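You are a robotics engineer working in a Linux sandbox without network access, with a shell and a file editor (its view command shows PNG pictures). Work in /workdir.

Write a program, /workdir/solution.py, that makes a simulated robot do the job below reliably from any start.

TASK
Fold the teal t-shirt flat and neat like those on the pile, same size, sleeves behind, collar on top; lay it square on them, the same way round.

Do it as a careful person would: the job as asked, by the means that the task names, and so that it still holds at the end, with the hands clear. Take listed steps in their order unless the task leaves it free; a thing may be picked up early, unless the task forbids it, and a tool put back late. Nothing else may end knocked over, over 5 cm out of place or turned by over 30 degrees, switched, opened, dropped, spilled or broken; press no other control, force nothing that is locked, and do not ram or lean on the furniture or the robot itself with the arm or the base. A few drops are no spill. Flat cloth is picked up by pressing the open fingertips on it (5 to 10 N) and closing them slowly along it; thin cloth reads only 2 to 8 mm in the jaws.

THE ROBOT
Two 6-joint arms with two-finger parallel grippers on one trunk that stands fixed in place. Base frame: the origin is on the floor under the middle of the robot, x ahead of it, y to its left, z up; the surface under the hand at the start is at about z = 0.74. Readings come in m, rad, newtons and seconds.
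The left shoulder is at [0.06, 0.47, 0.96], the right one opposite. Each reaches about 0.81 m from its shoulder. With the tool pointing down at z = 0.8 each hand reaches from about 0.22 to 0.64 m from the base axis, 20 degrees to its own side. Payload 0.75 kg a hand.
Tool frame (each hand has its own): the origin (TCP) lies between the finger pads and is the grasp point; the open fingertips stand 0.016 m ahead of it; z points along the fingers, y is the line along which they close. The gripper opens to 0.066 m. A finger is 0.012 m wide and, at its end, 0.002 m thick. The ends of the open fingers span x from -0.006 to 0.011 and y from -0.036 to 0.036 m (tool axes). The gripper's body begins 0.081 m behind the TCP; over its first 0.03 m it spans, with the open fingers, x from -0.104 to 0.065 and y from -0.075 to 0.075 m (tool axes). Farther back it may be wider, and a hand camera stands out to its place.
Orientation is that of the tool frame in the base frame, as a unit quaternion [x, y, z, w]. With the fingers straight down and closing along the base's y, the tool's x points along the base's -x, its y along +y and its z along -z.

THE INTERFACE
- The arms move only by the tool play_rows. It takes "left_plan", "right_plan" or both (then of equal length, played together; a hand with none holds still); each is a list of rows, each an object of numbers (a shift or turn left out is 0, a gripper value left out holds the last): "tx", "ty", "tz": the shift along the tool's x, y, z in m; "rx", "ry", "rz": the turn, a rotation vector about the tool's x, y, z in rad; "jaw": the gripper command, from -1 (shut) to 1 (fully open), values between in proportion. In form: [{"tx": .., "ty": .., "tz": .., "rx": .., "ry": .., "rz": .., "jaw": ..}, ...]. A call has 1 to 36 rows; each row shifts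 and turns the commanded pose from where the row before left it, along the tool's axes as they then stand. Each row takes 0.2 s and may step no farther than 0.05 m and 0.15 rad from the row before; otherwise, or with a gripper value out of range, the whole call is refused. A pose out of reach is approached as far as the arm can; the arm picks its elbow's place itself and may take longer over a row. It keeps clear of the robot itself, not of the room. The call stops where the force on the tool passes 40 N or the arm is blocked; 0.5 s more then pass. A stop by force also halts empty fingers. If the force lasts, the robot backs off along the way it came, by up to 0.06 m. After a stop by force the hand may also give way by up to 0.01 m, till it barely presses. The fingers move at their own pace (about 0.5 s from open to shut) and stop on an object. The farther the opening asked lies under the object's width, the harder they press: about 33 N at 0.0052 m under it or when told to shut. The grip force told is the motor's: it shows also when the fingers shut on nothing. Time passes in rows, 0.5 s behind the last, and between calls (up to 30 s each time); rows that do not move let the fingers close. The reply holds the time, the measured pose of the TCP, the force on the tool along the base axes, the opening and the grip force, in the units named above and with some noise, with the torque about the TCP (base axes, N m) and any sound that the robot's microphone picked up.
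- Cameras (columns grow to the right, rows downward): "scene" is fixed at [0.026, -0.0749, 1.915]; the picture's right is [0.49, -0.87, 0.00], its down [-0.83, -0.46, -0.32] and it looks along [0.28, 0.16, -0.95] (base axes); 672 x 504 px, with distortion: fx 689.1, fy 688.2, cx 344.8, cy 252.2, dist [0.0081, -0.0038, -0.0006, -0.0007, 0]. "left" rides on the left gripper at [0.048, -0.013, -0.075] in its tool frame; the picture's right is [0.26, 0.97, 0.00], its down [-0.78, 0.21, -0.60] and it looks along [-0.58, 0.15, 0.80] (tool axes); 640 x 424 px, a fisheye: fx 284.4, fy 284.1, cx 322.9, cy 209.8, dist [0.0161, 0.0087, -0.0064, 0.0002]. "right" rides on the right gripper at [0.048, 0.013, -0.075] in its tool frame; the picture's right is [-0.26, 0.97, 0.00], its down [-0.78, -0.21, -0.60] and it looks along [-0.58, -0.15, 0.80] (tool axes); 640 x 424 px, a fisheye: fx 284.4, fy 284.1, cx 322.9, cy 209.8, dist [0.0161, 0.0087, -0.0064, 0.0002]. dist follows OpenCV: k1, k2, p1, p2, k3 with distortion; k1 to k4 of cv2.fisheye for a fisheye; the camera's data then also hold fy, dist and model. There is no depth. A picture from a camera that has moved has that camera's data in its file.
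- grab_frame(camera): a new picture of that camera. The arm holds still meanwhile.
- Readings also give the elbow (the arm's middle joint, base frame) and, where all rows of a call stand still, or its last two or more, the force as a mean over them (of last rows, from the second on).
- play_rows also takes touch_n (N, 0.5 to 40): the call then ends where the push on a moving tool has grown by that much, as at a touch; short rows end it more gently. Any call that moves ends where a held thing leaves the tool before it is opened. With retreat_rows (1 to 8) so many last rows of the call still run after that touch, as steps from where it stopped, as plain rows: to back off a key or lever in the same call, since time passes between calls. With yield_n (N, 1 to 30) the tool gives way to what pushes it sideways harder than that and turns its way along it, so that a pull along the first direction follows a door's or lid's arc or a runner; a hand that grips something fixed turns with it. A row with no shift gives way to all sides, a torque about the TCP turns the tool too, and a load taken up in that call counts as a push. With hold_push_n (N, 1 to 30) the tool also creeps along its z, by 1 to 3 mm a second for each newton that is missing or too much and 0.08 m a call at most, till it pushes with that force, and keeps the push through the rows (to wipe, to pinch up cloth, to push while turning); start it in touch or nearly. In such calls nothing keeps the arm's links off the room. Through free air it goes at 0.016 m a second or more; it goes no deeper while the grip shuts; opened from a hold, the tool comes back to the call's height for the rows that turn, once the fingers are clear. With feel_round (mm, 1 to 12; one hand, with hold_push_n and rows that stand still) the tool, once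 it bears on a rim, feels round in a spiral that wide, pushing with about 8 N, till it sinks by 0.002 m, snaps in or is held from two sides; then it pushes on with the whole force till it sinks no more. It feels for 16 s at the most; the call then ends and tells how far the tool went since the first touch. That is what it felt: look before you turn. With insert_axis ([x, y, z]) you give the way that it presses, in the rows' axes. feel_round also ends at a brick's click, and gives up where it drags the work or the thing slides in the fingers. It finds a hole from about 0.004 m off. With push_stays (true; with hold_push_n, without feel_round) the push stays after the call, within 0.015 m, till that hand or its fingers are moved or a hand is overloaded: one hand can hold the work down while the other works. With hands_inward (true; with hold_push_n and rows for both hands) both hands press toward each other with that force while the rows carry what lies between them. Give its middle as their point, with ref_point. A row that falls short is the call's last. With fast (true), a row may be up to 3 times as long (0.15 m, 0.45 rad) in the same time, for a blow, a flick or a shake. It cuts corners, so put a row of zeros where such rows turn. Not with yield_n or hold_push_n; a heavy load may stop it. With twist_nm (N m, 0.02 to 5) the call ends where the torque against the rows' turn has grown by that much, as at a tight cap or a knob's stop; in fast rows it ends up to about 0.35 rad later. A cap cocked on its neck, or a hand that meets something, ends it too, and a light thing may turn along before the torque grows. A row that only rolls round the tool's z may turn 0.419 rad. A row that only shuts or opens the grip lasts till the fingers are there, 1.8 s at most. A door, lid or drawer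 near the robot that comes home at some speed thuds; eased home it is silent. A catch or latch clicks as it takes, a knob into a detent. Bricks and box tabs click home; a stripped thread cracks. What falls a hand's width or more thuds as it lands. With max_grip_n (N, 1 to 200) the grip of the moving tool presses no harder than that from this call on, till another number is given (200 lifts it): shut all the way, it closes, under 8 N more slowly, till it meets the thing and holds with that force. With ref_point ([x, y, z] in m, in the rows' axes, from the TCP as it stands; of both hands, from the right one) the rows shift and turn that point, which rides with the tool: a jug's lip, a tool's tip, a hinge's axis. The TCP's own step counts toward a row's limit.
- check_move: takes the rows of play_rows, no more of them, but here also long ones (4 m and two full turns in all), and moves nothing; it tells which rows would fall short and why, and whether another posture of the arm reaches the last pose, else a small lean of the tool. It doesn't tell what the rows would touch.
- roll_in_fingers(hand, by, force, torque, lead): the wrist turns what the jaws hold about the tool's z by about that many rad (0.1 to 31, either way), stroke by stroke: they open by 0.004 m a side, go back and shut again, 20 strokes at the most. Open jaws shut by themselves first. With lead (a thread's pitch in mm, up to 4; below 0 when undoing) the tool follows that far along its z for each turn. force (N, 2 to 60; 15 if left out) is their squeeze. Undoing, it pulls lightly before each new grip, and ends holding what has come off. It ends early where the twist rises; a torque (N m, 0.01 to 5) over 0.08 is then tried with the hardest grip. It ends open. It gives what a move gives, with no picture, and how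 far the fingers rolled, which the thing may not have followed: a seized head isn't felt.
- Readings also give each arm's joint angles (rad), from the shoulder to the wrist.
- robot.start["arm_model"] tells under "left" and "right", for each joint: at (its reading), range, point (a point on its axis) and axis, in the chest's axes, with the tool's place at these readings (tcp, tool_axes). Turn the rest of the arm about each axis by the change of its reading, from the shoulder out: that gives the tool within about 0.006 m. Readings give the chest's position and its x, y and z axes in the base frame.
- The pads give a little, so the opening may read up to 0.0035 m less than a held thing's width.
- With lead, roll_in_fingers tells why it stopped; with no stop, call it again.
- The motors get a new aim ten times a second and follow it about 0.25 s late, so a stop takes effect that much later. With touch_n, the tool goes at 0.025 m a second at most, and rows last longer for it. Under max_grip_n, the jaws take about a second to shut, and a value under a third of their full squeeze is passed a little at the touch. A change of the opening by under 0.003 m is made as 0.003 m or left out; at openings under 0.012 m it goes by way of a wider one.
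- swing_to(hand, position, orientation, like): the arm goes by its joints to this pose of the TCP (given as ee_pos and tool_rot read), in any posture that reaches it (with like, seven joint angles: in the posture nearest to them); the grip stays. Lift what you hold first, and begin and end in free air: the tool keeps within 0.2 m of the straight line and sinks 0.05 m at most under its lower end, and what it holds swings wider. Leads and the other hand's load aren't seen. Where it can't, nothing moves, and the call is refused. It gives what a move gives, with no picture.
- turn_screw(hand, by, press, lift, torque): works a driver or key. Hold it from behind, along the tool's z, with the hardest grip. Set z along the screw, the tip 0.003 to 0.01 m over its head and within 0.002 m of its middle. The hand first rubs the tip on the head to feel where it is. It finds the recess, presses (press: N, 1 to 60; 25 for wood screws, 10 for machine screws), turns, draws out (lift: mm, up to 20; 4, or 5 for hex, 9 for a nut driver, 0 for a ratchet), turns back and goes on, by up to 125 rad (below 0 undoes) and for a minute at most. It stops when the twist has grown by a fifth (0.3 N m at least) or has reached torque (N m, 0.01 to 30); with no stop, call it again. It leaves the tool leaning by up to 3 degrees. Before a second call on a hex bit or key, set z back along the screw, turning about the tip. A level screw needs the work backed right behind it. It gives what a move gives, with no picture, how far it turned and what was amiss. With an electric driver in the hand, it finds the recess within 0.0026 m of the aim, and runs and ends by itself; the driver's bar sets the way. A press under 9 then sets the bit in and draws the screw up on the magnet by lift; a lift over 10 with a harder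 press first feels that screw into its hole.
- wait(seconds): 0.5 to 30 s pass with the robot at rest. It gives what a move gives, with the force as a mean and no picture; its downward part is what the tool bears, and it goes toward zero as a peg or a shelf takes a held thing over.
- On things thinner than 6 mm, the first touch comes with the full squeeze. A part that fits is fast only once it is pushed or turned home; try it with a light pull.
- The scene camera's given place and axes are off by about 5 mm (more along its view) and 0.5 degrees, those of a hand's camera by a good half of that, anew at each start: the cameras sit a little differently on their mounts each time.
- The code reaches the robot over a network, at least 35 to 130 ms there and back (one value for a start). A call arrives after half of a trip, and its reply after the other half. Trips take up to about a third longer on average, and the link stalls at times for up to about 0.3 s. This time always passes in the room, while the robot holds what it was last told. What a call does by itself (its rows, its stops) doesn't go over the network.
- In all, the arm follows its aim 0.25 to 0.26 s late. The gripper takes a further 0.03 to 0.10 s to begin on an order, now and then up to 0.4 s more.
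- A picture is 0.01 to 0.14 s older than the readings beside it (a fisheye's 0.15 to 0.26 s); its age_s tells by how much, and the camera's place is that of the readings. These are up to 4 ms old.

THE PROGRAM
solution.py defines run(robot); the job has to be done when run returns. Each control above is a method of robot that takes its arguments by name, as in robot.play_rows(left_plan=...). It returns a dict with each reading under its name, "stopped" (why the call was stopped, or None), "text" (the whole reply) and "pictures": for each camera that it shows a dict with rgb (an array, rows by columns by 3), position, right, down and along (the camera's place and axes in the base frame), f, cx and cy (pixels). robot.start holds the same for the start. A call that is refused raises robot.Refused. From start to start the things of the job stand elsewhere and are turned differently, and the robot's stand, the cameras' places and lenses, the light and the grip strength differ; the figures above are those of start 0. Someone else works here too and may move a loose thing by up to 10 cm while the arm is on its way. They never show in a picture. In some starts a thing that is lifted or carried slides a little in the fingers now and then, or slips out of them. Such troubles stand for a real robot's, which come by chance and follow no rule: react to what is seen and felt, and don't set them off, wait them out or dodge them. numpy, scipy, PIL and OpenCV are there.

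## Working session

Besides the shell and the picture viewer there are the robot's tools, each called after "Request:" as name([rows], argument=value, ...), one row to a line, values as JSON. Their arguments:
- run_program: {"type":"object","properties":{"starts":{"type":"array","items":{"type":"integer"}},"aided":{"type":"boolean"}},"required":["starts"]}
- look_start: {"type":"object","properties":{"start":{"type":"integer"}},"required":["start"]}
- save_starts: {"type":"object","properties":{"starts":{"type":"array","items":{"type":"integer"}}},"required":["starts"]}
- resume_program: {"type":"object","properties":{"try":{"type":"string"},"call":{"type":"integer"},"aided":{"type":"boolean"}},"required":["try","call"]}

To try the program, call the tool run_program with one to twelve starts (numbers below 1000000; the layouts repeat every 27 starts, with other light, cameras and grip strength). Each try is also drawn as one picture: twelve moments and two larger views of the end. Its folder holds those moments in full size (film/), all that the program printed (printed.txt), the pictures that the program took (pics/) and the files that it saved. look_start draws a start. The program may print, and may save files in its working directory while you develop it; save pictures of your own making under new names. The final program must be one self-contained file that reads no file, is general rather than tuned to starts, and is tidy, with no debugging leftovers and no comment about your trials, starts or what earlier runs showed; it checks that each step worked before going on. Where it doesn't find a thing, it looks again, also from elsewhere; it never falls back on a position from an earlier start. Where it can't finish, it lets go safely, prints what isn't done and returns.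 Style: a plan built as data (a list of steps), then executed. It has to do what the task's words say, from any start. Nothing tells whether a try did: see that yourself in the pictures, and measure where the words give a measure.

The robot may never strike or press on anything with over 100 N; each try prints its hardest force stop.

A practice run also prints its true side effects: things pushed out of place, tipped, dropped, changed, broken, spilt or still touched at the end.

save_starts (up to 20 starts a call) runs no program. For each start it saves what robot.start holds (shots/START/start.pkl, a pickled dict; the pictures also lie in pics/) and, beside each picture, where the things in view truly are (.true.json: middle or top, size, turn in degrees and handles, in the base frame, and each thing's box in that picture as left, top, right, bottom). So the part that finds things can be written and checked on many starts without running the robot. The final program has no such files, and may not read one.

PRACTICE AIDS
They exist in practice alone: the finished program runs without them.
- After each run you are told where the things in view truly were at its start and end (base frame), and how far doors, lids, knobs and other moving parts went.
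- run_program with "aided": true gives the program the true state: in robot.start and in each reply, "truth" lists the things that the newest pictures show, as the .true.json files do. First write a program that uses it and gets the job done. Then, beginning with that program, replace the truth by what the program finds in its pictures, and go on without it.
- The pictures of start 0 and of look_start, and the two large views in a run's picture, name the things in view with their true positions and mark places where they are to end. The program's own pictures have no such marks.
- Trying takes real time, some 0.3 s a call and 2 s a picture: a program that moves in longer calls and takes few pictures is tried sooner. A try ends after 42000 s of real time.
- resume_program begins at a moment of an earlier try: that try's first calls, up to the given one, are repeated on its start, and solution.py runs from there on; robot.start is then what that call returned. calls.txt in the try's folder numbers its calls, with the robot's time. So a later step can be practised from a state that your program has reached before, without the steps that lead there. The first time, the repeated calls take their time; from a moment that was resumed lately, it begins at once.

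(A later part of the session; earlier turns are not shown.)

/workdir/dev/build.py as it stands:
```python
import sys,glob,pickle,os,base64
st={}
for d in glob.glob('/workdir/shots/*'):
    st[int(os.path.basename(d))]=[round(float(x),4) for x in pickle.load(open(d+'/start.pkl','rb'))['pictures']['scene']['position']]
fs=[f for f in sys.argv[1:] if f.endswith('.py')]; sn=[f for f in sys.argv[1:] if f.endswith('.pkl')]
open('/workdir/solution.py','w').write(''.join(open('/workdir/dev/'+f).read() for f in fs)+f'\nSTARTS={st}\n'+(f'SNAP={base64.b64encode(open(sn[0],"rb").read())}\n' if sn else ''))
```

```bash
cd /workdir/dev; cp ../solution.py ../solution_069.py; cat devlib.py | head -120; cat e31.py; cat e33.py; cat var.sh; grep -n "# DEV" job.py rig.py core.py | cut -c1-220
```

```text
import time, pickle, os, sys
np.set_printoptions(precision=3, suppress=True, linewidth=220)
T0=time.time(); TAG=['']; NP=[0]; LOGF=open('log.txt','w',buffering=1)
def say(*a): print(*a,file=LOGF)
def _note(s,hands,short):
    L=s.reading
    for h in hands:
        m=s.measured(h); d=m-s.at[h]
        say(f"{TAG[0]:8s} t={L['clock']:.0f}/{time.time()-T0:.0f} {h[0]} xy={m[:2]} h={m[2]*1000:.1f} a={np.degrees(m[3:6]).round(0)} d={(d[:3]*1000).round(1)} F={L[h+'_contact_force']} w={m[6]*1000:.1f} g={L[h+'_grip_force']:.0f}")
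    extra=[l for l in L['text'].split('\n') if not l.startswith(('left_','right_','clock','chest','pictures','truth','left joints','right joints','stops so'))]
    if extra: say('     |',' | '.join(extra)[:400])
def _keep(s,view):
    NP[0]+=1; view.tag=TAG[0]; view.at={h:s.at[h].copy() for h in HANDS}
    pickle.dump(view.__dict__,open(f'v{NP[0]:03d}_{TAG[0]}_{view.name}.pkl','wb'))
Rig.note=_note; Rig.keep=_keep
def tag(t): TAG[0]=t
def truth(rig,name=''):
    r=rig.robot.grab_frame(camera='scene')
    v=View('scene',r['pictures']['scene']); v.position,v.axes=rig.place(v); tag(name); rig.keep(v)
    for t in r.get('truth',[]):
        if t['name']=='teal t-shirt':
            say('   TRUTH',name,{k:v for k,v in t.items() if k not in('box','name','corners')})
            o=np.array(t['own_corners']); h=(o[0]+o[1])/2; d=np.array(t['neck'])-h; say('   TRUE FRAME',h[:2],np.degrees(np.arctan2(d[1],d[0])).round(1))
            return t
def which(robot):
    p=np.array(robot.start['pictures']['scene']['position'])
    return min(STARTS,key=lambda i:np.linalg.norm(p-STARTS[i]))
def snap(rig,name,**more):
    """state for resuming"""
    pickle.dump(dict(errors=rig.errors,mount=rig.mount,command=rig.command,at=rig.at,chain={h:c.__dict__ for h,c in rig.chain.items()},clock=rig.reading['clock'],**more),open(f'snap_{name}.pkl','wb'))
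    say('SNAP',name,rig.reading['clock'])
def show(f): return f'({f.origin[0]:.3f},{f.origin[1]:.3f},{np.degrees(f.heading):.1f})'
def restore(robot):
    import base64
    S=pickle.loads(base64.b64decode(SNAP)); rig=Rig.__new__(Rig); rig.robot=robot
    rig.errors,rig.mount,rig.command,rig.at=S['errors'],S['mount'],S['command'],S['at']; rig.chain={}
    for h,d in S['chain'].items(): rig.chain[h]=Chain.__new__(Chain); rig.chain[h].__dict__=d
    rig.reading=robot.wait(seconds=0.5)
    return rig,S
PEEK={"hang","lay","laid"}; TRIES=1
def peek(job,name,cams):
    if name in PEEK:
        t=TAG[0]; tag(name)
        for c in cams: job.rig.look(c)
        tag(t)
def watch(job,k):
    rig=job.rig; t=TAG[0]; tag('watch')
    if k==0: rig.move({'left':pose((0.42,0.27),0.10,-90*DEG,unit(-90*DEG)*45*DEG)})
    else: rig.move({'left':rig.leaned('left',pose((0.36,max(-0.1,job.pile.origin[1]+0.3)),0.12,-80*DEG,unit(-70*DEG)*50*DEG))})
    tag(t)
def save(job,name):
    snap(job.rig,name,shirt=job.shirt,pile=job.pile and job.pile.numbers(),carrier=job.pile_hand,home=job.home and job.home.numbers(),laid=job.laid and job.laid.numbers())
def load_job(robot):
    job=Job.__new__(Job); job.rig,S=restore(robot); job.shirt=S['shirt']; job.pile=Frame(*S['pile']); job.pile_hand=S['carrier']; job.aim=None; job.lifted=set()
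    job.home,job.laid=(Frame(*S[k]) if S.get(k) is not None else None for k in ('home','laid'))
    job.disc=job.pile.to_base(DISC)
    return job
def execute(job,plan):
    import traceback
    for name,step,kw in plan:
        for attempt in range(TRIES):
            say('=====',name,attempt,kw)
            try:
                if attempt: job.look_again()
                job.aim=None; step(job,**kw); break
            except (Trouble,job.rig.robot.Refused) as e:
                say('TROUBLE',e); print('TROUBLE',name,e); job.let_go()
            except Exception:
                say(traceback.format_exc()); raise
        else: return
        save(job,name)

def probe(job,name):
    r=job.rig.robot.grab_frame(camera='scene')
    for t in r.get('truth',[]):
        if t['name']=='teal t-shirt':
            P=np.array(t['own_corners']+[t['neck']]); Q=np.c_[job.frame.to_own(P[:,:2]),P[:,2]-0.74]
            say('PROBE',name,' '.join('(%d,%d,%d)'%tuple(q*1000) for q in Q),'top',round((t['top_z']-0.74)*1000))

def pprobe(job,name):
    r=job.rig.robot.grab_frame(camera='right'); T=r.get('truth',[])
    ps=[t for t in T if t['name'].startswith('folded')]
    F=job.pile
    if ps:
        t=max(ps,key=lambda t:t['centre'][2]); F=Frame(*t['centre'][:2],np.radians(t['yaw']+90))
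    low=' '.join('low(%d,%d,%d)'%(*(F.to_own(t['centre'][:2])*1000),t['yaw']+90-np.degrees(F.heading)) for t in sorted(ps,key=lambda t:t['centre'][2])[:-1])
    for t in T:
        if t['name']=='teal t-shirt':
            P=np.array(t['own_corners']+[t['neck'],t['centre']]); Q=np.c_[F.to_own(P[:,:2]),P[:,2]-0.78]
            say('PPROBE',name,show(F),low,' '.join('(%d,%d,%d)'%tuple(q*1000) for q in Q),'top',round((t['top_z']-0.78)*1000))



V={}
def variant(robot): pass


V={}
def run(robot):
    job=load_job(robot); V.update(VAR)
    job.lifted=set(VAR.get('lifted',()))
    if VAR.get('home'): job.home=Frame(*VAR['home'][:2],VAR['home'][2]*DEG)
    for name,action,kw in PLAN[VAR.get('first',7):VAR.get('last',99)]:
        if not carry_out(job,name,action,kw): break
#!/bin/bash
# var.sh eN.py snap 'dict(...)'
cd /workdir/dev && python3 build.py core.py rig.py devlib.py job.py $1 $2 && echo "VAR=$3" >> /workdir/solution.py && python3 -c "import ast;ast.parse(open('/workdir/solution.py').read())"
job.py:83:        say('follow', show(self.frame), show(expected), met.sum(), len(points))  # DEV
job.py:88:        tag('look')  # DEV
job.py:97:        say('found', show(self.frame), (self.shirt[3:] * 1000).round(0), met.sum(), len(points), 'stray', stray)  # DEV
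job.py:103:        tag('pile')  # DEV
job.py:109:                say('folded', show(found))  # DEV
job.py:116:        say('disc', disc is not None and disc - self.disc)  # DEV
job.py:135:        tag('over')  # DEV
job.py:149:        say('hover', still, met, len(points), (shift * 1000).round(1))  # DEV
job.py:160:        say('drift', drift, len(edge))  # DEV
job.py:168:        tag('down')  # DEV
job.py:177:        tag('shove')  # DEV
job.py:206:                tag('again')  # DEV
job.py:210:            tag('close')  # DEV
job.py:242:        tag('open')  # DEV
job.py:252:        tag('up')  # DEV
job.py:315:            pprobe(self, 'pile')  # DEV
job.py:353:        tag('push')  # DEV
job.py:359:        say('pushed', hand, show(frames[0]), show(frames[len(frames) // 2]), show(self.pile))  # DEV
job.py:361:        pprobe(self, 'pile')  # DEV
job.py:368:        tag('survey')  # DEV
job.py:388:        say('calibrated', show(frame), miss, moved[:3])  # DEV
job.py:441:            tag('brush')  # DEV
job.py:445:            rig.look('scene'); rig.look(side)  # DEV
job.py:472:        tag('drag')  # DEV
job.py:491:        tag('arc')  # DEV
job.py:494:        probe(self, 'open')  # DEV
job.py:511:        low, back = V.get('low', low), V.get('back', back)  # DEV
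job.py:529:        tag('lift')  # DEV
job.py:533:        probe(self, 'lift')  # DEV
job.py:539:        tag('lay')  # DEV
job.py:544:        probe(self, 'half')  # DEV
job.py:552:                probe(self, 'round')  # DEV
job.py:568:        say('goal', show(goal))  # DEV
job.py:579:        say('trailing', [(len(s), len(s) and round(np.percentile(s, 75) * 1000)) for s in sides])  # DEV
job.py:587:        inset, apart = V.get('inset', inset), V.get('apart', apart)  # DEV
job.py:598:        tag('lift')  # DEV
job.py:601:        tag('lay')  # DEV
job.py:607:            pprobe(self, 'held')  # DEV
job.py:611:        self.trailing_offset(); pprobe(self, 'held')  # DEV
job.py:625:        say('laid', show(self.laid), size)  # DEV
job.py:626:        pprobe(self, 'laid')  # DEV
job.py:653:        tag('end'); [self.rig.view_from(self.pile_hand, self.pile.origin, 0.24, self.pile.heading + a * DEG) for a in (0, -70, 70)]; pprobe(self, 'laid')  # DEV
job.py:679:        say('=====', name, attempt)  # DEV
job.py:686:            save(job, action.__name__ + str(arguments.get('by_pile', '')) + 'End' * name.startswith('leave'))  # DEV
job.py:690:            say('TROUBLE', trouble)  # DEV
job.py:696:    variant(robot)  # DEV
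rig.py:147:            self.note(list(made), short)  # DEV
rig.py:197:        self.keep(view)  # DEV
```

```bash
cd /workdir/runs; for d in 068_start*; do echo "== $d"; awk '/=====/{s=$0} s~/bring the pile|make room/ && /^(down|shove)/ {print}' $d/log.txt | cut -c1-170 | tail -8; done | head -130
```

```text
== 068_start298
down     t=324/2194 r xy=[ 0.436 -0.395] h=45.2 a=[-21.  -0.  -0.] d=[0.  0.6 0.2] F=[1.4, 0.5, 1.9] w=63.6 g=0
down     t=326/2197 r xy=[ 0.436 -0.395] h=35.5 a=[-21.   0.  -0.] d=[-0.   0.4 -1.5] F=[1.4, 0.7, 9.2] w=63.6 g=0
down     t=327/2200 r xy=[ 0.435 -0.396] h=34.7 a=[-21.  -0.  -0.] d=[-1.3  0.2 -0.8] F=[-6.0, 0.6, 28.2] w=63.9 g=1
shove    t=334/2214 r xy=[0.38  0.021] h=34.6 a=[ 3.  5. -1.] d=[ 12.6 -12.   -0.8] F=[-2.9, -11.6, 13.7] w=65.1 g=0
shove    t=336/2220 r xy=[0.369 0.031] h=37.0 a=[4. 5. 0.] d=[ 2.  -1.8  1.5] F=[6.3, 9.6, 1.8] w=66.0 g=0
== 068_start299
down     t=100/100 r xy=[ 0.527 -0.293] h=28.7 a=[-11.  -1.   0.] d=[-2.5 -0.8 -3. ] F=[-1.3, -1.1, 10.8] w=65.8 g=0
shove    t=102/105 r xy=[ 0.529 -0.383] h=31.0 a=[-10.  -0.   1.] d=[ 0.4  6.6 -0.8] F=[5.7, 2.4, 3.7] w=65.8 g=0
shove    t=104/108 r xy=[ 0.533 -0.39 ] h=36.1 a=[-11.   1.   0.] d=[ 4.1 -0.4  4.4] F=[-3.9, -0.4, -0.1] w=66.1 g=0
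down     t=346/2210 r xy=[ 0.534 -0.384] h=44.1 a=[-10.   0.   0.] d=[ 0.   1.3 -0.9] F=[1.1, 0.3, 2.3] w=63.5 g=0
down     t=348/2212 r xy=[ 0.533 -0.385] h=33.2 a=[-10.   0.  -0.] d=[-0.7 -0.1 -3.8] F=[1.7, 0.4, 5.1] w=63.5 g=0
down     t=349/2215 r xy=[ 0.532 -0.385] h=29.8 a=[-9. -0.  0.] d=[-2.3 -0.1 -3.4] F=[-1.3, 0.3, 7.4] w=65.8 g=0
shove    t=357/2231 r xy=[0.393 0.009] h=32.0 a=[ 5.  3. -1.] d=[ 16.  -11.3  -1.3] F=[-2.8, -8.2, 14.4] w=65.3 g=0
shove    t=359/2235 r xy=[0.385 0.018] h=34.0 a=[6. 3. 0.] d=[ 8.1 -2.6  0.7] F=[4.8, 6.9, 4.7] w=66.1 g=0
== 068_start302
down     t=96/97 r xy=[ 0.359 -0.355] h=31.7 a=[32. -1. -0.] d=[-2.7 -0.7 -2.3] F=[1.2, -0.3, 6.3] w=66.0 g=0
shove    t=98/102 r xy=[ 0.36  -0.393] h=32.4 a=[32. -0.  0.] d=[-1.8  1.9 -1.6] F=[4.0, 1.7, -1.0] w=66.0 g=0
shove    t=100/105 r xy=[ 0.362 -0.396] h=34.3 a=[32. -0. -0.] d=[ 0.5 -1.3  0.3] F=[3.5, -0.3, 0.1] w=66.0 g=0
down     t=334/2147 r xy=[ 0.364 -0.391] h=44.7 a=[32.  0.  0.] d=[ 1.3  0.7 -0.3] F=[0.4, 1.4, 1.0] w=66.0 g=0
down     t=336/2149 r xy=[ 0.363 -0.39 ] h=34.7 a=[32. -0.  0.] d=[-0.3  1.6 -2.3] F=[1.4, 0.1, 3.1] w=65.8 g=0
down     t=336/2151 r xy=[ 0.361 -0.391] h=32.1 a=[32. -1.  0.] d=[-2.2  0.9 -2.6] F=[1.4, 0.6, 7.0] w=66.0 g=0
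shove    t=343/2165 r xy=[0.389 0.023] h=31.4 a=[ 5.  6. -0.] d=[ 8.6 -7.8 -3.3] F=[-4.7, -10.0, 9.1] w=65.5 g=0
shove    t=345/2169 r xy=[0.388 0.028] h=33.8 a=[ 5.  7. -0.] d=[ 7.7 -3.3 -0.8] F=[5.2, 6.6, 0.5] w=65.8 g=0
== 068_start303
down     t=344/2098 r xy=[ 0.388 -0.4  ] h=31.5 a=[41. -1. -0.] d=[-0.7 -1.5 -2. ] F=[-0.1, -0.3, 3.9] w=65.9 g=0
shove    t=352/2110 r xy=[0.393 0.015] h=33.0 a=[ 4.  4. -0.] d=[16.1 -9.5 -0.5] F=[-3.3, -10.3, 13.4] w=65.1 g=0
shove    t=354/2115 r xy=[0.392 0.017] h=33.9 a=[ 4.  4. -0.] d=[14.7 -7.7  0.4] F=[-5.0, -10.2, 5.3] w=65.5 g=0
down     t=369/2131 r xy=[0.391 0.017] h=44.3 a=[5. 4. 0.] d=[-2.  -0.4 -0.6] F=[1.5, 1.1, 1.3] w=65.9 g=0
down     t=371/2133 r xy=[0.391 0.017] h=33.6 a=[5. 4. 1.] d=[-1.8 -0.4 -3.4] F=[4.4, 6.0, 9.6] w=65.9 g=0
down     t=371/2135 r xy=[0.391 0.017] h=32.7 a=[5. 4. 1.] d=[-2.  -0.3 -0.9] F=[2.4, 3.6, 12.4] w=65.7 g=0
shove    t=374/2140 r xy=[0.39  0.017] h=34.5 a=[3. 3. 0.] d=[12.5 -7.1  0.9] F=[4.9, 2.3, 9.4] w=65.5 g=0
shove    t=375/2143 r xy=[0.375 0.026] h=37.1 a=[5. 3. 0.] d=[-2.4  1.3  3.5] F=[-2.0, -4.0, 1.5] w=65.7 g=0
== 068_start305
down     t=118/128 r xy=[ 0.385 -0.374] h=31.7 a=[-7. -1.  0.] d=[-2.2 -0.3 -1.7] F=[-5.6, -0.8, 19.2] w=65.9 g=0
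shove    t=121/133 r xy=[ 0.386 -0.383] h=34.2 a=[-6.  0.  1.] d=[-0.1  3.3  0.8] F=[1.2, 2.1, 5.9] w=65.9 g=0
shove    t=122/137 r xy=[ 0.387 -0.387] h=35.7 a=[-6.  0.  0.] d=[ 1.  -1.1  2.3] F=[-4.1, -1.4, 2.4] w=66.0 g=0
down     t=361/2171 r xy=[ 0.388 -0.379] h=45.7 a=[-6.  0.  0.] d=[-1.2  0.5  0.7] F=[2.1, 0.1, 2.3] w=63.7 g=0
down     t=363/2174 r xy=[ 0.385 -0.38 ] h=33.5 a=[-6. -1. -0.] d=[-4.3 -1.  -3.5] F=[0.5, -0.5, 4.5] w=63.7 g=0
down     t=364/2175 r xy=[ 0.385 -0.381] h=31.8 a=[-6. -1. -0.] d=[-4.4 -1.  -1.7] F=[-0.8, 0.6, 9.8] w=63.4 g=0
shove    t=370/2190 r xy=[0.38  0.015] h=32.1 a=[ 3.  3. -1.] d=[ 10.2 -11.8  -1.4] F=[-3.5, -10.7, 11.7] w=65.1 g=0
shove    t=372/2194 r xy=[0.373 0.023] h=33.8 a=[ 4.  4. -0.] d=[ 3.3 -3.6  0.3] F=[5.9, 9.9, 1.3] w=65.9 g=0
== 068_start306
shove    t=103/110 r xy=[ 0.594 -0.387] h=35.3 a=[40.  0.  0.] d=[-1.7 10.7 -0.2] F=[7.8, 3.4, 3.7] w=65.8 g=0
shove    t=105/114 r xy=[ 0.597 -0.4  ] h=38.6 a=[39.  1.  0.] d=[ 1.3 -2.3  3. ] F=[6.8, 0.4, 0.0] w=65.9 g=0
down     t=342/2138 r xy=[ 0.598 -0.397] h=45.3 a=[39.  0. -0.] d=[ 0.6 -0.3  0.3] F=[2.1, -0.9, 1.7] w=65.9 g=0
down     t=344/2141 r xy=[ 0.596 -0.396] h=34.4 a=[39. -0. -0.] d=[-1.4  0.5 -2.6] F=[2.2, -0.6, 8.4] w=65.9 g=0
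down     t=344/2142 r xy=[ 0.596 -0.397] h=32.8 a=[39. -0. -0.] d=[-1.5 -0.2 -1.6] F=[1.3, 0.8, 10.9] w=65.9 g=0
shove    t=352/2158 r xy=[ 0.379 -0.044] h=32.4 a=[10.  1. -1.] d=[10.6 -8.8 -2. ] F=[-1.8, -6.7, 11.2] w=65.7 g=0
shove    t=354/2161 r xy=[0.381 0.011] h=32.4 a=[ 7.  1. -1.] d=[12.3 -9.1 -2. ] F=[-4.1, -9.7, 13.3] w=65.2 g=0
shove    t=355/2164 r xy=[0.374 0.02 ] h=34.4 a=[ 7.  1. -0.] d=[ 5.8 -0.1 -0. ] F=[4.4, 5.5, 2.9] w=65.9 g=0
== 068_start307
down     t=356/2408 r xy=[ 0.407 -0.412] h=47.3 a=[-1.  0. -0.] d=[-0.9  0.4  2.3] F=[0.6, 0.1, 1.8] w=66.0 g=0
down     t=358/2411 r xy=[ 0.404 -0.412] h=34.4 a=[-1.  0. -0.] d=[-3.8  0.7 -2.6] F=[0.1, -0.1, 4.7] w=66.0 g=0
down     t=359/2413 r xy=[ 0.403 -0.412] h=33.0 a=[-1. -0. -0.] d=[-4.6  1.  -1.4] F=[-2.2, -1.2, 12.8] w=65.9 g=0
shove    t=366/2424 r xy=[ 0.39  -0.017] h=33.7 a=[11.  1. -1.] d=[ 11.1 -10.1  -0.7] F=[-3.8, -7.6, 11.6] w=65.5 g=0
shove    t=368/2428 r xy=[ 0.383 -0.01 ] h=35.3 a=[12.  1. -0.] d=[ 3.6 -3.   0.9] F=[6.8, 8.9, 1.6] w=66.0 g=0
== 068_start308
down     t=313/2051 r xy=[ 0.38  -0.404] h=44.8 a=[13.  0. -0.] d=[-0.2 -0.3 -0.2] F=[1.6, 0.7, 2.9] w=63.8 g=0
down     t=314/2053 r xy=[ 0.379 -0.404] h=35.1 a=[13. -0.  0.] d=[-1.3 -0.1 -1.9] F=[0.9, 0.8, 4.0] w=63.8 g=0
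down     t=315/2054 r xy=[ 0.379 -0.404] h=33.7 a=[13. -0.  0.] d=[-1.6  0.1 -1.3] F=[0.6, -0.4, 9.2] w=63.8 g=0
shove    t=322/2065 r xy=[0.382 0.009] h=31.8 a=[ 5.  0. -1.] d=[ 10.  -10.7  -3.3] F=[-3.7, -9.3, 9.8] w=65.5 g=0
shove    t=324/2068 r xy=[0.375 0.018] h=34.6 a=[ 6.  1. -0.] d=[ 2.7 -1.7 -0.5] F=[6.4, 10.1, 0.6] w=66.1 g=0
== 068_start310
down     t=311/2042 r xy=[ 0.511 -0.485] h=45.5 a=[15.  0. -0.] d=[-0.4 -0.4  0.5] F=[1.6, 0.3, 1.9] w=66.0 g=0
down     t=313/2045 r xy=[ 0.511 -0.484] h=35.7 a=[15.  0. -0.] d=[-1.2  0.2 -1.3] F=[-0.4, -0.2, 8.7] w=66.0 g=0
down     t=314/2046 r xy=[ 0.51  -0.484] h=34.4 a=[15.  0. -0.] d=[-2.   0.2 -1.3] F=[0.0, -0.2, 5.9] w=66.0 g=0
shove    t=322/2059 r xy=[ 0.377 -0.03 ] h=32.0 a=[ 4.  1. -1.] d=[  6.4 -10.9  -3.8] F=[-2.3, -6.1, 6.5] w=65.6 g=0
shove    t=323/2062 r xy=[0.375 0.026] h=31.2 a=[ 3.  7. -1.] d=[ 4.1 -9.6 -4.5] F=[-3.5, -9.0, 8.9] w=65.6 g=0
shove    t=325/2065 r xy=[0.371 0.033] h=34.5 a=[ 4.  7. -0.] d=[ 0.5 -2.9 -1.3] F=[6.6, 12.1, 0.3] w=66.0 g=0
== 068_start312
down     t=102/104 r xy=[ 0.445 -0.252] h=33.8 a=[ 3. -0. -0.] d=[-0.3  0.7 -1.3] F=[-5.2, -2.8, 22.4] w=66.0 g=0
shove    t=106/112 r xy=[ 0.448 -0.369] h=34.8 a=[4. 0. 1.] d=[ 2.1  7.9 -0.3] F=[3.8, 3.5, 7.6] w=65.6 g=0
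shove    t=108/116 r xy=[ 0.448 -0.378] h=35.3 a=[2. 0. 0.] d=[ 2.7 -0.7  0.2] F=[-8.4, -1.5, 9.8] w=66.0 g=0
down     t=383/2519 r xy=[ 0.446 -0.38 ] h=43.2 a=[ 2. -0. -0.] d=[-0.9 -2.5 -1.8] F=[1.3, -0.1, 2.8] w=66.0 g=0
down     t=385/2522 r xy=[ 0.447 -0.38 ] h=35.8 a=[ 3. -0. -0.] d=[-0.  -2.3 -1.2] F=[-0.1, 1.3, 10.6] w=66.0 g=0
down     t=386/2523 r xy=[ 0.446 -0.38 ] h=34.6 a=[ 3. -0. -0.] d=[-1.4 -2.3 -1.3] F=[0.0, -0.4, 12.8] w=66.0 g=0
shove    t=392/2533 r xy=[ 0.398 -0.015] h=32.8 a=[12.  0. -1.] d=[ 11.6 -14.3  -3. ] F=[-2.8, -9.0, 13.0] w=65.3 g=0
shove    t=394/2537 r xy=[ 0.385 -0.003] h=35.8 a=[13.  1. -0.] d=[-2.2 -2.6 -0. ] F=[6.0, 10.6, 1.4] w=66.0 g=0
== 068_start314
down     t=129/135 r xy=[ 0.447 -0.366] h=32.4 a=[ 0. -0. -0.] d=[-2.8 -0.3 -1.2] F=[-2.3, -0.6, 13.3] w=65.9 g=0
shove    t=131/140 r xy=[ 0.448 -0.376] h=35.6 a=[ 1.  0. -0.] d=[-1.7  4.6  2. ] F=[2.8, 2.0, 1.9] w=65.9 g=0
shove    t=133/143 r xy=[ 0.45  -0.381] h=36.4 a=[-0.  0.  0.] d=[ 0.3 -0.7  2.8] F=[1.2, -1.1, 2.6] w=65.9 g=0
down     t=373/2183 r xy=[ 0.454 -0.37 ] h=44.6 a=[-1.  0.  0.] d=[ 1.2  0.6 -0.4] F=[0.7, 0.0, 1.5] w=63.6 g=0
down     t=374/2185 r xy=[ 0.452 -0.371] h=35.0 a=[-1.  0. -0.] d=[-0.3 -0.1 -2. ] F=[1.6, 0.6, 2.2] w=63.3 g=0
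down     t=376/2188 r xy=[ 0.451 -0.372] h=32.9 a=[-1. -0. -0.] d=[-1.5 -1.  -2. ] F=[-1.0, -0.1, 4.3] w=65.9 g=0
shove    t=383/2203 r xy=[0.391 0.008] h=32.6 a=[ 5.  2. -1.] d=[ 12.1 -11.4  -2.4] F=[-1.1, -6.4, 12.3] w=65.5 g=0
shove    t=385/2208 r xy=[0.382 0.019] h=35.7 a=[ 6.  3. -0.] d=[ 2.5 -1.2  0.8] F=[4.8, 8.0, -0.5] w=65.9 g=0
== 068_start323
down     t=318/2127 r xy=[ 0.339 -0.525] h=43.9 a=[-0.  0. -0.] d=[-1.2 -0.8 -1.1] F=[0.3, 0.2, 1.6] w=65.9 g=0
down     t=320/2130 r xy=[ 0.338 -0.526] h=34.0 a=[ 0. -0. -0.] d=[-1.8 -1.2 -3. ] F=[0.7, -0.2, 7.1] w=65.9 g=0
down     t=320/2132 r xy=[ 0.339 -0.526] h=33.5 a=[ 0. -0. -0.] d=[-1.5 -1.3 -0.6] F=[-3.0, -1.2, 17.6] w=65.9 g=0
shove    t=328/2146 r xy=[ 0.391 -0.053] h=34.8 a=[ 5.  1. -0.] d=[ 16.8 -12.7   0.7] F=[-2.9, -10.0, 18.1] w=65.0 g=0
shove    t=330/2149 r xy=[0.392 0.002] h=34.7 a=[ 6.  1. -0.] d=[ 17.4 -12.8   0.7] F=[-1.3, -11.1, 16.9] w=65.0 g=0
shove    t=332/2154 r xy=[0.382 0.011] h=36.7 a=[7. 1. 0.] d=[ 7.6 -3.8  2.7] F=[6.6, 9.7, 4.3] w=65.9 g=0
```

```bash
cd /workdir/dev; python3 build.py core.py rig.py devlib.py job.py e31.py; wc -l ../solution.py
```

```text
1409 ../solution.py
```

Request:
run_program(starts=[1007,1002,1010], aided=true)

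```text
start 1007: the program ran to its end; ended at 492 s after 342 calls; force stops 0; side effects: none; picture: runs/070_start1007/film.png
truly, at the start (base frame, m): teal t-shirt middle [0.388, 0.059, 0.742], its own corners (two of the hem, then the upper outer ends) [[0.201, -0.069, 0.742], [0.211, 0.2, 0.745], [0.483, 0.265, 0.743], [0.468, -0.153, 0.743]], the middle of its top edge [0.548, 0.053, 0.742], 100% lying open; folded teal t-shirt middle [0.386, -0.332, 0.77], turned -106.0 degrees; folded teal t-shirt middle [0.381, -0.347, 0.75], turned -109.0 degrees
truly, at the end (base frame, m): teal t-shirt middle [0.375, -0.338, 0.794], its own corners (two of the hem, then the upper outer ends) [[0.459, -0.329, 0.788], [0.434, -0.377, 0.793], [0.364, -0.351, 0.785], [0.413, -0.356, 0.785]], the middle of its top edge [0.458, -0.353, 0.79], 29% lying open; folded teal t-shirt middle [0.38, -0.339, 0.77], turned -105.0 degrees; folded teal t-shirt middle [0.376, -0.349, 0.75], turned -105.0 degrees
The shirt lies folded on the pile.

start 1002: the program ran to its end; ended at 529 s after 359 calls; force stops 0; side effects: none; picture: runs/070_start1002/film.png
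truly, at the start (base frame, m): teal t-shirt middle [0.43, 0.125, 0.742], its own corners (two of the hem, then the upper outer ends) [[0.241, -0.001, 0.742], [0.254, 0.268, 0.745], [0.527, 0.329, 0.743], [0.507, -0.088, 0.743]], the middle of its top edge [0.59, 0.117, 0.742], 100% lying open; folded teal t-shirt middle [0.387, -0.222, 0.77], turned -92.0 degrees; folded teal t-shirt middle [0.384, -0.233, 0.75], turned -95.0 degrees
truly, at the end (base frame, m): teal t-shirt middle [0.373, -0.235, 0.793], its own corners (two of the hem, then the upper outer ends) [[0.443, -0.211, 0.791], [0.436, -0.272, 0.8], [0.416, -0.225, 0.786], [0.421, -0.257, 0.801]], the middle of its top edge [0.455, -0.248, 0.789], 29% lying open; folded teal t-shirt middle [0.381, -0.229, 0.77], turned -92.0 degrees; folded teal t-shirt middle [0.377, -0.235, 0.75], turned -93.0 degrees
The shirt lies folded on the pile.

start 1010: the program ran to its end; ended at 477 s after 331 calls; force stops 0; side effects: none; picture: runs/070_start1010/film.png
truly, at the start (base frame, m): teal t-shirt middle [0.49, -0.061, 0.742], its own corners (two of the hem, then the upper outer ends) [[0.304, -0.19, 0.742], [0.312, 0.079, 0.745], [0.584, 0.145, 0.743], [0.571, -0.273, 0.743]], the middle of its top edge [0.65, -0.066, 0.742], 100% lying open; folded teal t-shirt middle [0.376, -0.403, 0.77], turned -88.0 degrees; folded teal t-shirt middle [0.374, -0.411, 0.75], turned -90.0 degrees
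truly, at the end (base frame, m): teal t-shirt middle [0.363, -0.415, 0.793], its own corners (two of the hem, then the upper outer ends) [[0.433, -0.379, 0.792], [0.433, -0.432, 0.795], [0.398, -0.402, 0.785], [0.383, -0.433, 0.794]], the middle of its top edge [0.447, -0.41, 0.786], 29% lying open; folded teal t-shirt middle [0.371, -0.41, 0.77], turned -86.0 degrees; folded teal t-shirt middle [0.37, -0.411, 0.75], turned -86.0 degrees
The shirt lies folded on the pile.
```

```bash
cd /workdir/runs; cp ../solution_069.py ../solution.py; for d in 070_start*; do echo "== $d"; awk '/=====/{s=$0; print} s~/bring the pile|make room|put the pile/ && /^(down|shove)|PPROBE/ {print}' $d/log.txt | cut -c1-190 | grep -v -E "fold|find|turn it"; done; echo; python3 - <<'E'
import glob,re,numpy as np
# force at the two last stages of every press, by step
import collections
R=collections.defaultdict(list)
for f in sorted(glob.glob('06[4-8]_start*/log.txt')+glob.glob('070_start*/log.txt')):
    step='';seq=collections.defaultdict(list)
    for l in open(f):
        if l.startswith('====='): step=re.sub(r' \d.*','',l[6:].strip())
        m=re.match(r'(\w+)\s+t=(\d+)/\d+ (\w) xy=.* h=([-\d.]+) .*d=\[(.*?)\] F=\[(.*?)\]',l)
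        if not m: continue
        t,h=m.group(1),m.group(3)
        F=np.array(eval('['+m.group(6)+']'))
        if t=='down': seq[h].append((float(m.group(4)),F[2],float(m.group(5).split()[2])))
        elif seq[h]:
            s=seq[h]; seq[h]=[]
            if len(s)>=4: R[step].append([s[-2][0],s[-2][1],s[-2][2],s[-1][0],s[-1][1],F[2]])
for k,v in R.items():
    v=np.array(v); print(k,len(v)); 
    for n,c in zip(['h1','F1','d1','h2','F2','Fnext'],v.T): print('   ',n,np.percentile(c,[0,10,50,90,97,100]).round(1))
E
```

```text
== 070_start1002
down     t=98/69 r xy=[ 0.392 -0.222] h=43.6 a=[ 9. -0. -0.] d=[ 0.4  0.5 -1.4] F=[1.2, -0.2, 1.4] w=65.9 g=0
down     t=99/71 r xy=[ 0.392 -0.223] h=33.3 a=[10. -0. -0.] d=[-0.1 -0.7 -3.7] F=[-0.8, 0.1, 10.8] w=65.9 g=0
down     t=100/73 r xy=[ 0.391 -0.223] h=32.5 a=[10. -0. -0.] d=[-0.6 -0.6 -0.9] F=[-2.9, -1.9, 14.6] w=65.7 g=0
shove    t=104/78 r xy=[ 0.395 -0.37 ] h=33.5 a=[11.  0.  0.] d=[3.1 6.8 0.2] F=[4.7, 3.2, -0.3] w=65.7 g=0
shove    t=106/81 r xy=[ 0.396 -0.377] h=34.6 a=[10. -0. -0.] d=[ 4.  -0.9  1.3] F=[-3.8, -2.1, 3.3] w=65.9 g=0
PPROBE pile (0.394,-0.364,-2.0) low(-2,-9,-2) (-165,357,-38) (-161,626,-35) (108,697,-37) (103,279,-37) (179,487,-38) (18,489,-38) top -31
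down     t=120/93 r xy=[ 0.401 -0.364] h=45.4 a=[ 8. -0. -0.] d=[ 1.9 -0.3  0.4] F=[1.2, 0.5, 1.9] w=65.9 g=0
down     t=122/95 r xy=[ 0.397 -0.365] h=35.1 a=[ 8. -0. -0.] d=[-1.5 -1.1 -1.9] F=[-0.7, -0.1, 2.7] w=65.9 g=0
down     t=123/96 r xy=[ 0.396 -0.366] h=33.3 a=[ 8. -1. -0.] d=[-2.3 -1.7 -1.8] F=[-2.0, -1.3, 11.1] w=65.9 g=0
shove    t=125/100 r xy=[ 0.392 -0.374] h=35.5 a=[10.  0. -0.] d=[0.4 2.8 0.4] F=[3.6, 2.3, 4.7] w=65.9 g=0
shove    t=127/103 r xy=[ 0.394 -0.376] h=37.9 a=[10.  0. -0.] d=[1.8 0.5 2.8] F=[-3.4, -1.9, 1.4] w=65.9 g=0
PPROBE pile (0.395,-0.368,-1.0) low(-3,-8,-3) (-160,364,-38) (-152,633,-35) (119,699,-37) (107,281,-37) (186,488,-38) (26,493,-38) top -31
===== bring the pile up to it 0
down     t=369/879 r xy=[ 0.399 -0.369] h=45.1 a=[ 9.  0. -0.] d=[-0.4 -1.   0.1] F=[1.5, -0.1, 0.8] w=65.9 g=0
down     t=371/882 r xy=[ 0.398 -0.369] h=33.8 a=[10. -0. -0.] d=[-1.8 -0.9 -3.2] F=[1.3, -1.2, 8.6] w=65.9 g=0
down     t=372/883 r xy=[ 0.398 -0.368] h=33.1 a=[10. -0. -0.] d=[-1.5 -0.2 -0.7] F=[-1.9, -0.8, 13.7] w=65.9 g=0
shove    t=378/894 r xy=[0.389 0.021] h=33.3 a=[ 3.  7. -0.] d=[13.7 -9.8 -0.5] F=[-3.0, -10.1, 14.1] w=65.3 g=0
shove    t=381/898 r xy=[0.383 0.027] h=35.7 a=[4. 7. 0.] d=[ 7.2 -3.7  1.9] F=[4.4, 6.6, 3.6] w=65.9 g=0
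PPROBE pile (0.380,0.025,-7.0) low(-2,-12,-2) (267,31,-28) (262,-25,-26) (225,40,-31) (240,-23,-17) (294,8,-38) (207,8,-27) top -7
===== lay it on the pile 0
===== have it lie square 0
===== put the pile back in its place 0
PPROBE pile (0.380,-0.185,-6.0) low(-3,-9,0) (61,20,11) (55,-40,20) (34,5,6) (41,-26,21) (74,-16,9) (-7,-5,13) top 34
PPROBE pile (0.381,-0.229,-2.0) low(-3,-6,-1) (61,20,11) (56,-41,20) (34,5,6) (40,-26,21) (74,-16,9) (-7,-6,13) top 34
PPROBE laid (0.381,-0.229,-2.0) low(-3,-6,-1) (61,20,11) (56,-41,20) (34,5,6) (40,-26,21) (74,-16,9) (-7,-6,13) top 34
===== leave the shirt lying square 0
== 070_start1007
down     t=92/67 r xy=[ 0.383 -0.341] h=45.1 a=[-6.  0. -0.] d=[-0.5 -1.   0.1] F=[1.3, 0.2, 2.5] w=66.0 g=0
down     t=94/69 r xy=[ 0.382 -0.343] h=33.8 a=[-6. -0. -0.] d=[-1.7 -2.8 -3.2] F=[-0.6, -0.2, 5.7] w=66.0 g=0
down     t=95/70 r xy=[ 0.382 -0.343] h=32.8 a=[-6. -0. -1.] d=[-2.2 -3.  -1.1] F=[-3.1, -0.2, 12.9] w=65.7 g=0
shove    t=97/73 r xy=[ 0.385 -0.385] h=34.6 a=[-6.  0.  0.] d=[0.7 0.7 0.8] F=[2.9, 2.9, 4.7] w=66.0 g=0
shove    t=98/76 r xy=[ 0.385 -0.389] h=37.8 a=[-6.  0. -0.] d=[ 1.  -2.7  3.9] F=[-4.6, -1.0, 1.5] w=66.0 g=0
PPROBE pile (0.390,-0.374,-16.0) low(-1,-16,-3) (-265,241,-38) (-330,502,-35) (-86,639,-37) (14,233,-37) (34,454,-38) (-121,415,-38) top -31
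===== bring the pile up to it 0
down     t=334/858 r xy=[ 0.385 -0.382] h=45.4 a=[-7. -0. -0.] d=[-0.3 -0.5  0.4] F=[2.0, -0.3, 3.3] w=66.0 g=0
down     t=336/860 r xy=[ 0.383 -0.383] h=34.6 a=[-7. -0. -0.] d=[-2.3 -0.9 -2.4] F=[-1.5, -0.1, 15.9] w=66.0 g=0
down     t=337/862 r xy=[ 0.383 -0.383] h=32.9 a=[-6. -0. -0.] d=[-2.6 -0.7 -1.7] F=[0.7, 1.1, 2.8] w=66.0 g=0
shove    t=344/873 r xy=[0.386 0.018] h=31.8 a=[ 2.  5. -1.] d=[ 11.7 -13.   -2.8] F=[-3.8, -10.7, 12.2] w=65.3 g=0
shove    t=346/877 r xy=[0.377 0.028] h=35.5 a=[ 3.  5. -0.] d=[ 2.4 -3.   0.9] F=[6.8, 11.8, 0.4] w=66.0 g=0
PPROBE pile (0.374,0.035,-6.0) low(-2,-14,-2) (273,24,-30) (268,-18,-29) (199,-12,-35) (230,-24,-20) (297,6,-34) (211,0,-26) top -2
===== lay it on the pile 0
===== have it lie square 0
===== put the pile back in its place 0
PPROBE pile (0.385,-0.181,3.0) low(-1,0,0) (73,30,8) (61,-22,14) (-11,-16,5) (36,-7,5) (78,6,10) (-5,0,14) top 38
PPROBE pile (0.380,-0.339,-15.0) low(-1,-10,0) (73,30,8) (61,-22,13) (-12,-15,5) (36,-7,5) (78,6,10) (-5,0,14) top 38
PPROBE laid (0.380,-0.339,-15.0) low(-1,-10,0) (73,30,8) (61,-22,13) (-12,-15,5) (36,-7,5) (78,6,10) (-5,0,14) top 38
===== leave the shirt lying square 0
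== 070_start1010
===== bring the pile up to it 0
down     t=320/840 r xy=[ 0.381 -0.404] h=45.3 a=[13.  0.  0.] d=[1.  0.5 0.3] F=[0.7, 0.0, 2.3] w=63.6 g=0
down     t=322/842 r xy=[ 0.379 -0.404] h=33.8 a=[13. -0.  0.] d=[-0.7  0.1 -3.2] F=[2.1, -0.3, 4.3] w=63.6 g=0
down     t=323/843 r xy=[ 0.379 -0.404] h=32.4 a=[13. -0.  0.] d=[-1.3  0.2 -1.3] F=[-1.6, -0.2, 10.3] w=63.6 g=0
shove    t=330/855 r xy=[0.384 0.014] h=32.5 a=[ 5.  2. -1.] d=[11.1 -9.1 -1.3] F=[-3.6, -10.7, 12.1] w=65.2 g=0
shove    t=332/858 r xy=[0.376 0.023] h=34.8 a=[ 6.  3. -0.] d=[ 3.2 -0.9  1. ] F=[6.6, 10.9, 1.5] w=65.9 g=0
PPROBE pile (0.376,0.022,-6.0) low(-2,-13,-1) (271,35,-30) (270,-11,-26) (236,21,-35) (212,-18,-25) (298,6,-38) (210,5,-27) top -9
===== lay it on the pile 0
===== have it lie square 0
===== put the pile back in its place 0
PPROBE pile (0.359,-0.213,-5.0) low(-4,-8,-1) (64,25,12) (60,-26,15) (27,5,5) (10,-24,14) (75,-5,6) (-7,-4,13) top 31
PPROBE pile (0.371,-0.410,4.0) low(-1,0,0) (64,26,12) (60,-26,15) (27,6,5) (10,-23,14) (75,-5,6) (-8,-4,13) top 31
PPROBE laid (0.371,-0.410,4.0) low(-1,0,0) (64,26,12) (60,-26,15) (27,6,5) (10,-23,14) (75,-5,6) (-8,-4,13) top 31
===== leave the shirt lying square 0

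make room for the folding 1
    h1 [36.8 36.8 36.8 36.8 36.8 36.8]
    F1 [-1.1 -1.1 -1.1 -1.1 -1.1 -1.1]
    d1 [0.4 0.4 0.4 0.4 0.4 0.4]
    h2 [38. 38. 38. 38. 38. 38.]
    F2 [-1. -1. -1. -1. -1. -1.]
    Fnext [-3.3 -3.3 -3.3 -3.3 -3.3 -3.3]
```

```bash
cd /workdir/runs; cat > ../dev/prs.py <<'E'
import glob,re,sys,numpy as np,collections
R=collections.defaultdict(list)
for f in sorted(sum([glob.glob(p+'/log.txt') for p in sys.argv[1:]],[])):
    step='';seq=collections.defaultdict(list); L=open(f).read().split('\n')
    for i,l in enumerate(L):
        if l.startswith('====='): step=re.sub(r' \d.*','',l[6:].strip())
        if l.startswith('     |') and 'force' in l.lower(): print(f[:14],step,'|',L[i-2][:130],'\n      ',L[i-1][:130],'\n      ',l[:200])
        m=re.match(r'(\w+)\s+t=(\d+)/\d+ (\w) xy=.* h=([-\d.]+) .*d=\[(.*?)\] F=\[(.*?)\]',l)
        if not m: continue
        t,h=m.group(1),m.group(3)
        F=np.array(eval('['+m.group(6)+']'))
        if t=='down': seq[h].append((float(m.group(4)),F[2],float(m.group(5).split()[2])))
        elif seq[h]:
            s=seq[h]; seq[h]=[]
            if len(s)>=3: R[step+' '+t].append([s[-2][0],s[-2][1],s[-2][2],s[-1][0],s[-1][1],F[2]])
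for k,v in R.items():
    v=np.array(v); print(k,len(v)); 
    for n,c in zip(['h1','F1','d1','h2','F2','Fnext'],v.T): print('   ',n,np.percentile(c,[0,10,50,90,97,100]).round(1))
E
python3 ../dev/prs.py '06[0-8]_start*' '070_start*'
```

```text
063_start273/l bring the pile up to it | down     t=347/1313 r xy=[ 0.393 -0.368] h=35.0 a=[ 9.  0. -0.] d=[-1.2  0.4 -2. ] F=[0.7, -0.1, 10.1] w=66.0 g=0 
       down     t=348/1314 r xy=[ 0.394 -0.368] h=38.0 a=[ 9.  0. -0.] d=[-0.7  0.6  3. ] F=[0.2, 0.0, 2.1] w=66.0 g=0 
            | stopped in row 1 (right hand): the force on the tool passed its limit at 40 N (the readings are from after the stop); the commanded pose is now the measured one
063_start273/l bring the pile up to it | down     t=388/1350 r xy=[ 0.393 -0.369] h=32.5 a=[ 9.  0. -0.] d=[-2.7 -0.7 -1.8] F=[1.0, -1.0, 10.2] w=66.0 g=0 
       shove    t=389/1352 r xy=[ 0.393 -0.368] h=37.7 a=[ 9.  0. -0.] d=[  20.9 -391.1    3.4] F=[-4.8, 0.5, 6.2] w=66.0 g=0 
            | stopped in row 2 (right hand): the force on the tool passed its limit at 40 N (the readings are from after the stop); the commanded pose is now the measured one
063_start291/l bring the pile up to it | down     t=345/1414 r xy=[ 0.466 -0.413] h=44.6 a=[-14.   0.  -0.] d=[ 0.3  0.9 -0.4] F=[1.4, 0.4, 1.7] w=64.1 g=0 
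       down     t=348/1417 r xy=[ 0.464 -0.413] h=37.0 a=[-14.   0.   0.] d=[-2.1  0.7  0. ] F=[0.8, -0.6, 3.7] w=64.1 g=0 
            | stopped in row 6 (right hand): the force on the tool passed its limit at 40 N (the readings are from after the stop); the commanded pose is now the measured one
064_start271/l put the pile back in its place | push     t=407/2215 l xy=[0.372 0.111] h=0.4 a=[-89.   0. -26.] d=[7.1 6.5 0.4] F=[-3.5, 7.6, 7.2] w=64.1 g=0 
       push     t=410/2235 l xy=[0.365 0.008] h=-0.8 a=[-59.  13. -22.] d=[-43.4  94.2 -20.8] F=[0.6, -3.1, 0.0] w=64.0 g=0 
            | stopped in row 13 (left hand): the force on the tool passed its limit at 40 N (the readings are from after the stop); the commanded pose is now the measured one
068_start298/l put the pile back in its place | push     t=415/2801 l xy=[0.375 0.117] h=2.3 a=[-89.   1. -26.] d=[8.7 8.6 2.3] F=[-2.2, 6.2, 5.1] w=65.7 g=0 
       push     t=416/2818 l xy=[0.382 0.101] h=2.5 a=[-79.   5. -26.] d=[-27.2 187.4 -17.5] F=[1.2, -1.1, -0.5] w=66.0 g=0 
            | stopped in row 5 (left hand): the force on the tool passed its limit at 40 N (the readings are from after the stop); the commanded pose is now the measured one
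068_start314/l make room for the folding | down     t=96/96 r xy=[ 0.446 -0.368] h=33.1 a=[-0. -0. -0.] d=[-2.2 -2.3 -3.9] F=[2.3, -0.1, 2.2] w=65.9 g=0 
       down     t=97/99 r xy=[ 0.447 -0.367] h=32.4 a=[ 0. -0.  0.] d=[-1.6 -1.8 -0.8] F=[-2.3, -1.2, 8.5] w=65.9 g=0 
            | stopped in row 1 (right hand): the force on the tool passed its limit at 40 N (the readings are from after the stop); the commanded pose is now the measured one
make room for the folding shove 25
    h1 [31.8 33.2 34.7 35.7 36.4 36.8]
    F1 [ 2.7  3.   5.7 11.9 16.7 25.1]
    d1 [-5.2 -3.9 -3.2 -1.8 -1.5 -1.4]
    h2 [28.7 31.7 32.9 34.7 35.1 35.2]
    F2 [ 2.6  6.  11.1 17.4 22.3 22.4]
    Fnext [-1.  -0.2  3.7  6.2  6.7  7.6]
fold the side by the pile shove 78
    h1 [-0.9  0.9  1.9  3.4  4.3  4.7]
    F1 [ 2.4  6.8  9.  12.7 13.5 16.4]
    d1 [-3.9 -2.1 -1.1  0.4  1.3  1.7]
    h2 [-0.9  0.8  1.8  3.5  4.3  4.7]
    F2 [ 3.7  8.1 10.9 13.8 14.4 17.4]
    Fnext [ 0.2  3.6  9.  10.5 11.5 14.4]
fold the side by the pile close 80
    h1 [-3.4 -1.2  0.9  3.2  4.3  5.3]
    F1 [ 3.1  7.   9.6 12.7 15.8 17.5]
    d1 [-5.4 -3.2 -1.1  1.2  2.3  3.3]
    h2 [-4.5 -1.1  0.9  3.2  4.3  5.3]
    F2 [ 6.6  9.  11.2 13.  16.  18.3]
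    Fnext [ 1.7  3.3  6.2 12.9 13.8 14.5]
fold the other side close 78
    h1 [-1.9 -0.3  1.   3.1  3.8  5.3]
    F1 [ 6.2  7.  10.  12.7 13.6 14.6]
    d1 [-3.9 -2.3 -1.   1.1  1.8  3.3]
    h2 [-2.3 -0.5  1.   3.1  3.8  4.8]
    F2 [ 7.4  9.6 11.5 13.4 14.5 15.2]
    Fnext [ 2.8  3.5  6.8 13.1 14.1 14.6]
fold the shirt in half shove 39
    h1 [2.  2.5 3.4 5.5 6.5 6.7]
    F1 [ 3.1  5.8  8.9 11.5 12.7 15. ]
    d1 [-1.  -0.5  0.4  2.5  3.5  3.7]
    h2 [1.5 2.5 3.5 5.5 6.5 6.7]
    F2 [ 3.9  6.7  9.1 12.1 13.2 15.4]
    Fnext [0.9 1.7 3.6 5.9 7.  7.1]
fold the shirt in half close 79
    h1 [-2.6 -0.2  1.2  3.3  3.8  4.3]
    F1 [ 3.2  5.8  7.5 10.1 11.1 11.8]
    d1 [-5.6 -3.2 -1.8  0.3  0.8  1.3]
    h2 [-3.8 -0.9  1.   3.2  4.   4.3]
    F2 [ 5.6  6.9  8.8 10.8 12.3 13.1]
    Fnext [1.6 2.2 3.2 4.1 4.5 5.1]
turn it the pile's way round shove 49
    h1 [ 3.1  5.8  7.9 10.3 10.9 12.1]
    F1 [ 6.7  9.3 12.2 14.8 16.4 17.8]
    d1 [-2.9 -0.2  1.9  4.3  4.9  6.1]
    h2 [ 2.6  5.6  7.7 10.3 10.8 12.1]
    F2 [ 8.8  9.5 12.3 15.  16.6 17.8]
    Fnext [1.  2.3 3.6 7.9 8.8 9. ]
bring the pile up to it shove 42
    h1 [32.9 33.3 34.7 37.  37.6 37.7]
    F1 [ 2.1  3.   6.4 10.5 14.1 15.9]
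    d1 [-6.1 -3.8 -2.6 -1.3 -1.2 -1.1]
    h2 [29.8 31.  33.  35.7 36.3 36.6]
    F2 [ 2.7  3.8  9.1 16.4 25.8 29.1]
    Fnext [ 5.2  8.4 11.5 14.1 14.6 18.1]
lay it on the pile close 94
    h1 [0.  2.6 3.8 5.7 6.7 8.1]
    F1 [ 5.2  6.7  8.8 10.9 11.6 12.8]
    d1 [-4.  -1.4 -0.2  1.7  2.7  4.1]
    h2 [-1.   2.2  3.8  5.7  6.4  8.1]
    F2 [ 5.1  7.8  9.3 10.8 11.7 13.4]
    Fnext [ 7.8 10.6 12.1 13.5 14.1 15.9]
bring the pile up to it up 2
    h1 [40.1 40.2 40.4 40.6 40.6 40.6]
    F1 [-2.7 -2.5 -1.7 -0.9 -0.8 -0.7]
    d1 [-1.9 -1.8 -1.2 -0.6 -0.4 -0.4]
    h2 [41.2 41.2 41.2 41.3 41.3 41.3]
    F2 [-2.4 -2.3 -2.1 -1.9 -1.8 -1.8]
    Fnext [-3.3 -3.2 -3.  -2.8 -2.8 -2.8]
lay it on the pile shove 3
    h1 [33.1 33.1 33.3 34.3 34.5 34.6]
    F1 [ 8.2  8.6 10.  10.5 10.6 10.6]
    d1 [-4.4 -4.3 -3.9 -3.7 -3.7 -3.7]
    h2 [32.1 32.2 32.5 32.8 32.9 32.9]
    F2 [11.2 11.3 11.6 14.5 15.  15.2]
    Fnext [ 7.9  8.5 10.8 12.5 12.8 12.9]
fold the other side shove 2
    h1 [2.3 2.5 3.2 3.8 3.9 4. ]
    F1 [ 9.8  9.9 10.2 10.5 10.6 10.6]
    d1 [-0.7 -0.5  0.2  0.8  0.9  1. ]
    h2 [2.2 2.3 2.5 2.7 2.8 2.8]
    F2 [ 9.3  9.5 10.2 10.8 10.9 11. ]
    Fnext [ 4.9  5.5  7.8 10.1 10.5 10.7]
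make room for the folding up 1
    h1 [36.8 36.8 36.8 36.8 36.8 36.8]
    F1 [-1.1 -1.1 -1.1 -1.1 -1.1 -1.1]
    d1 [0.4 0.4 0.4 0.4 0.4 0.4]
    h2 [38. 38. 38. 38. 38. 38.]
    F2 [-1. -1. -1. -1. -1. -1.]
    Fnext [-3.3 -3.3 -3.3 -3.3 -3.3 -3.3]
```

```bash
cd /workdir/runs; ls 069_start1010/pics/*.png | sed 's/.*\///' | sort -n | tail -42 | tr '\n' ' '; python3 ../dev/vm.py 5 $(ls 069_start1010/pics/*.png | sort -t/ -k3 -n | tail -30)
```

```text
165_left.png 176_left.png 180_right.png 182_scene.png 185_left.png 187_right.png 195_scene.png 197_left.png 199_right.png 206_left.png 209_right.png 211_scene.png 214_left.png 226_left.png 230_right.png 232_scene.png 235_right.png 238_right.png 241_right.png 252_right.png 255_right.png 260_left.png 262_right.png 271_left.png 274_right.png 277_left.png 279_right.png 285_right.png 289_right.png 292_right.png 297_left.png 305_right.png 308_right.png 312_right.png 320_right.png 323_right.png 327_right.png 335_right.png 338_right.png 341_right.png 344_right.png 347_right.png 
```

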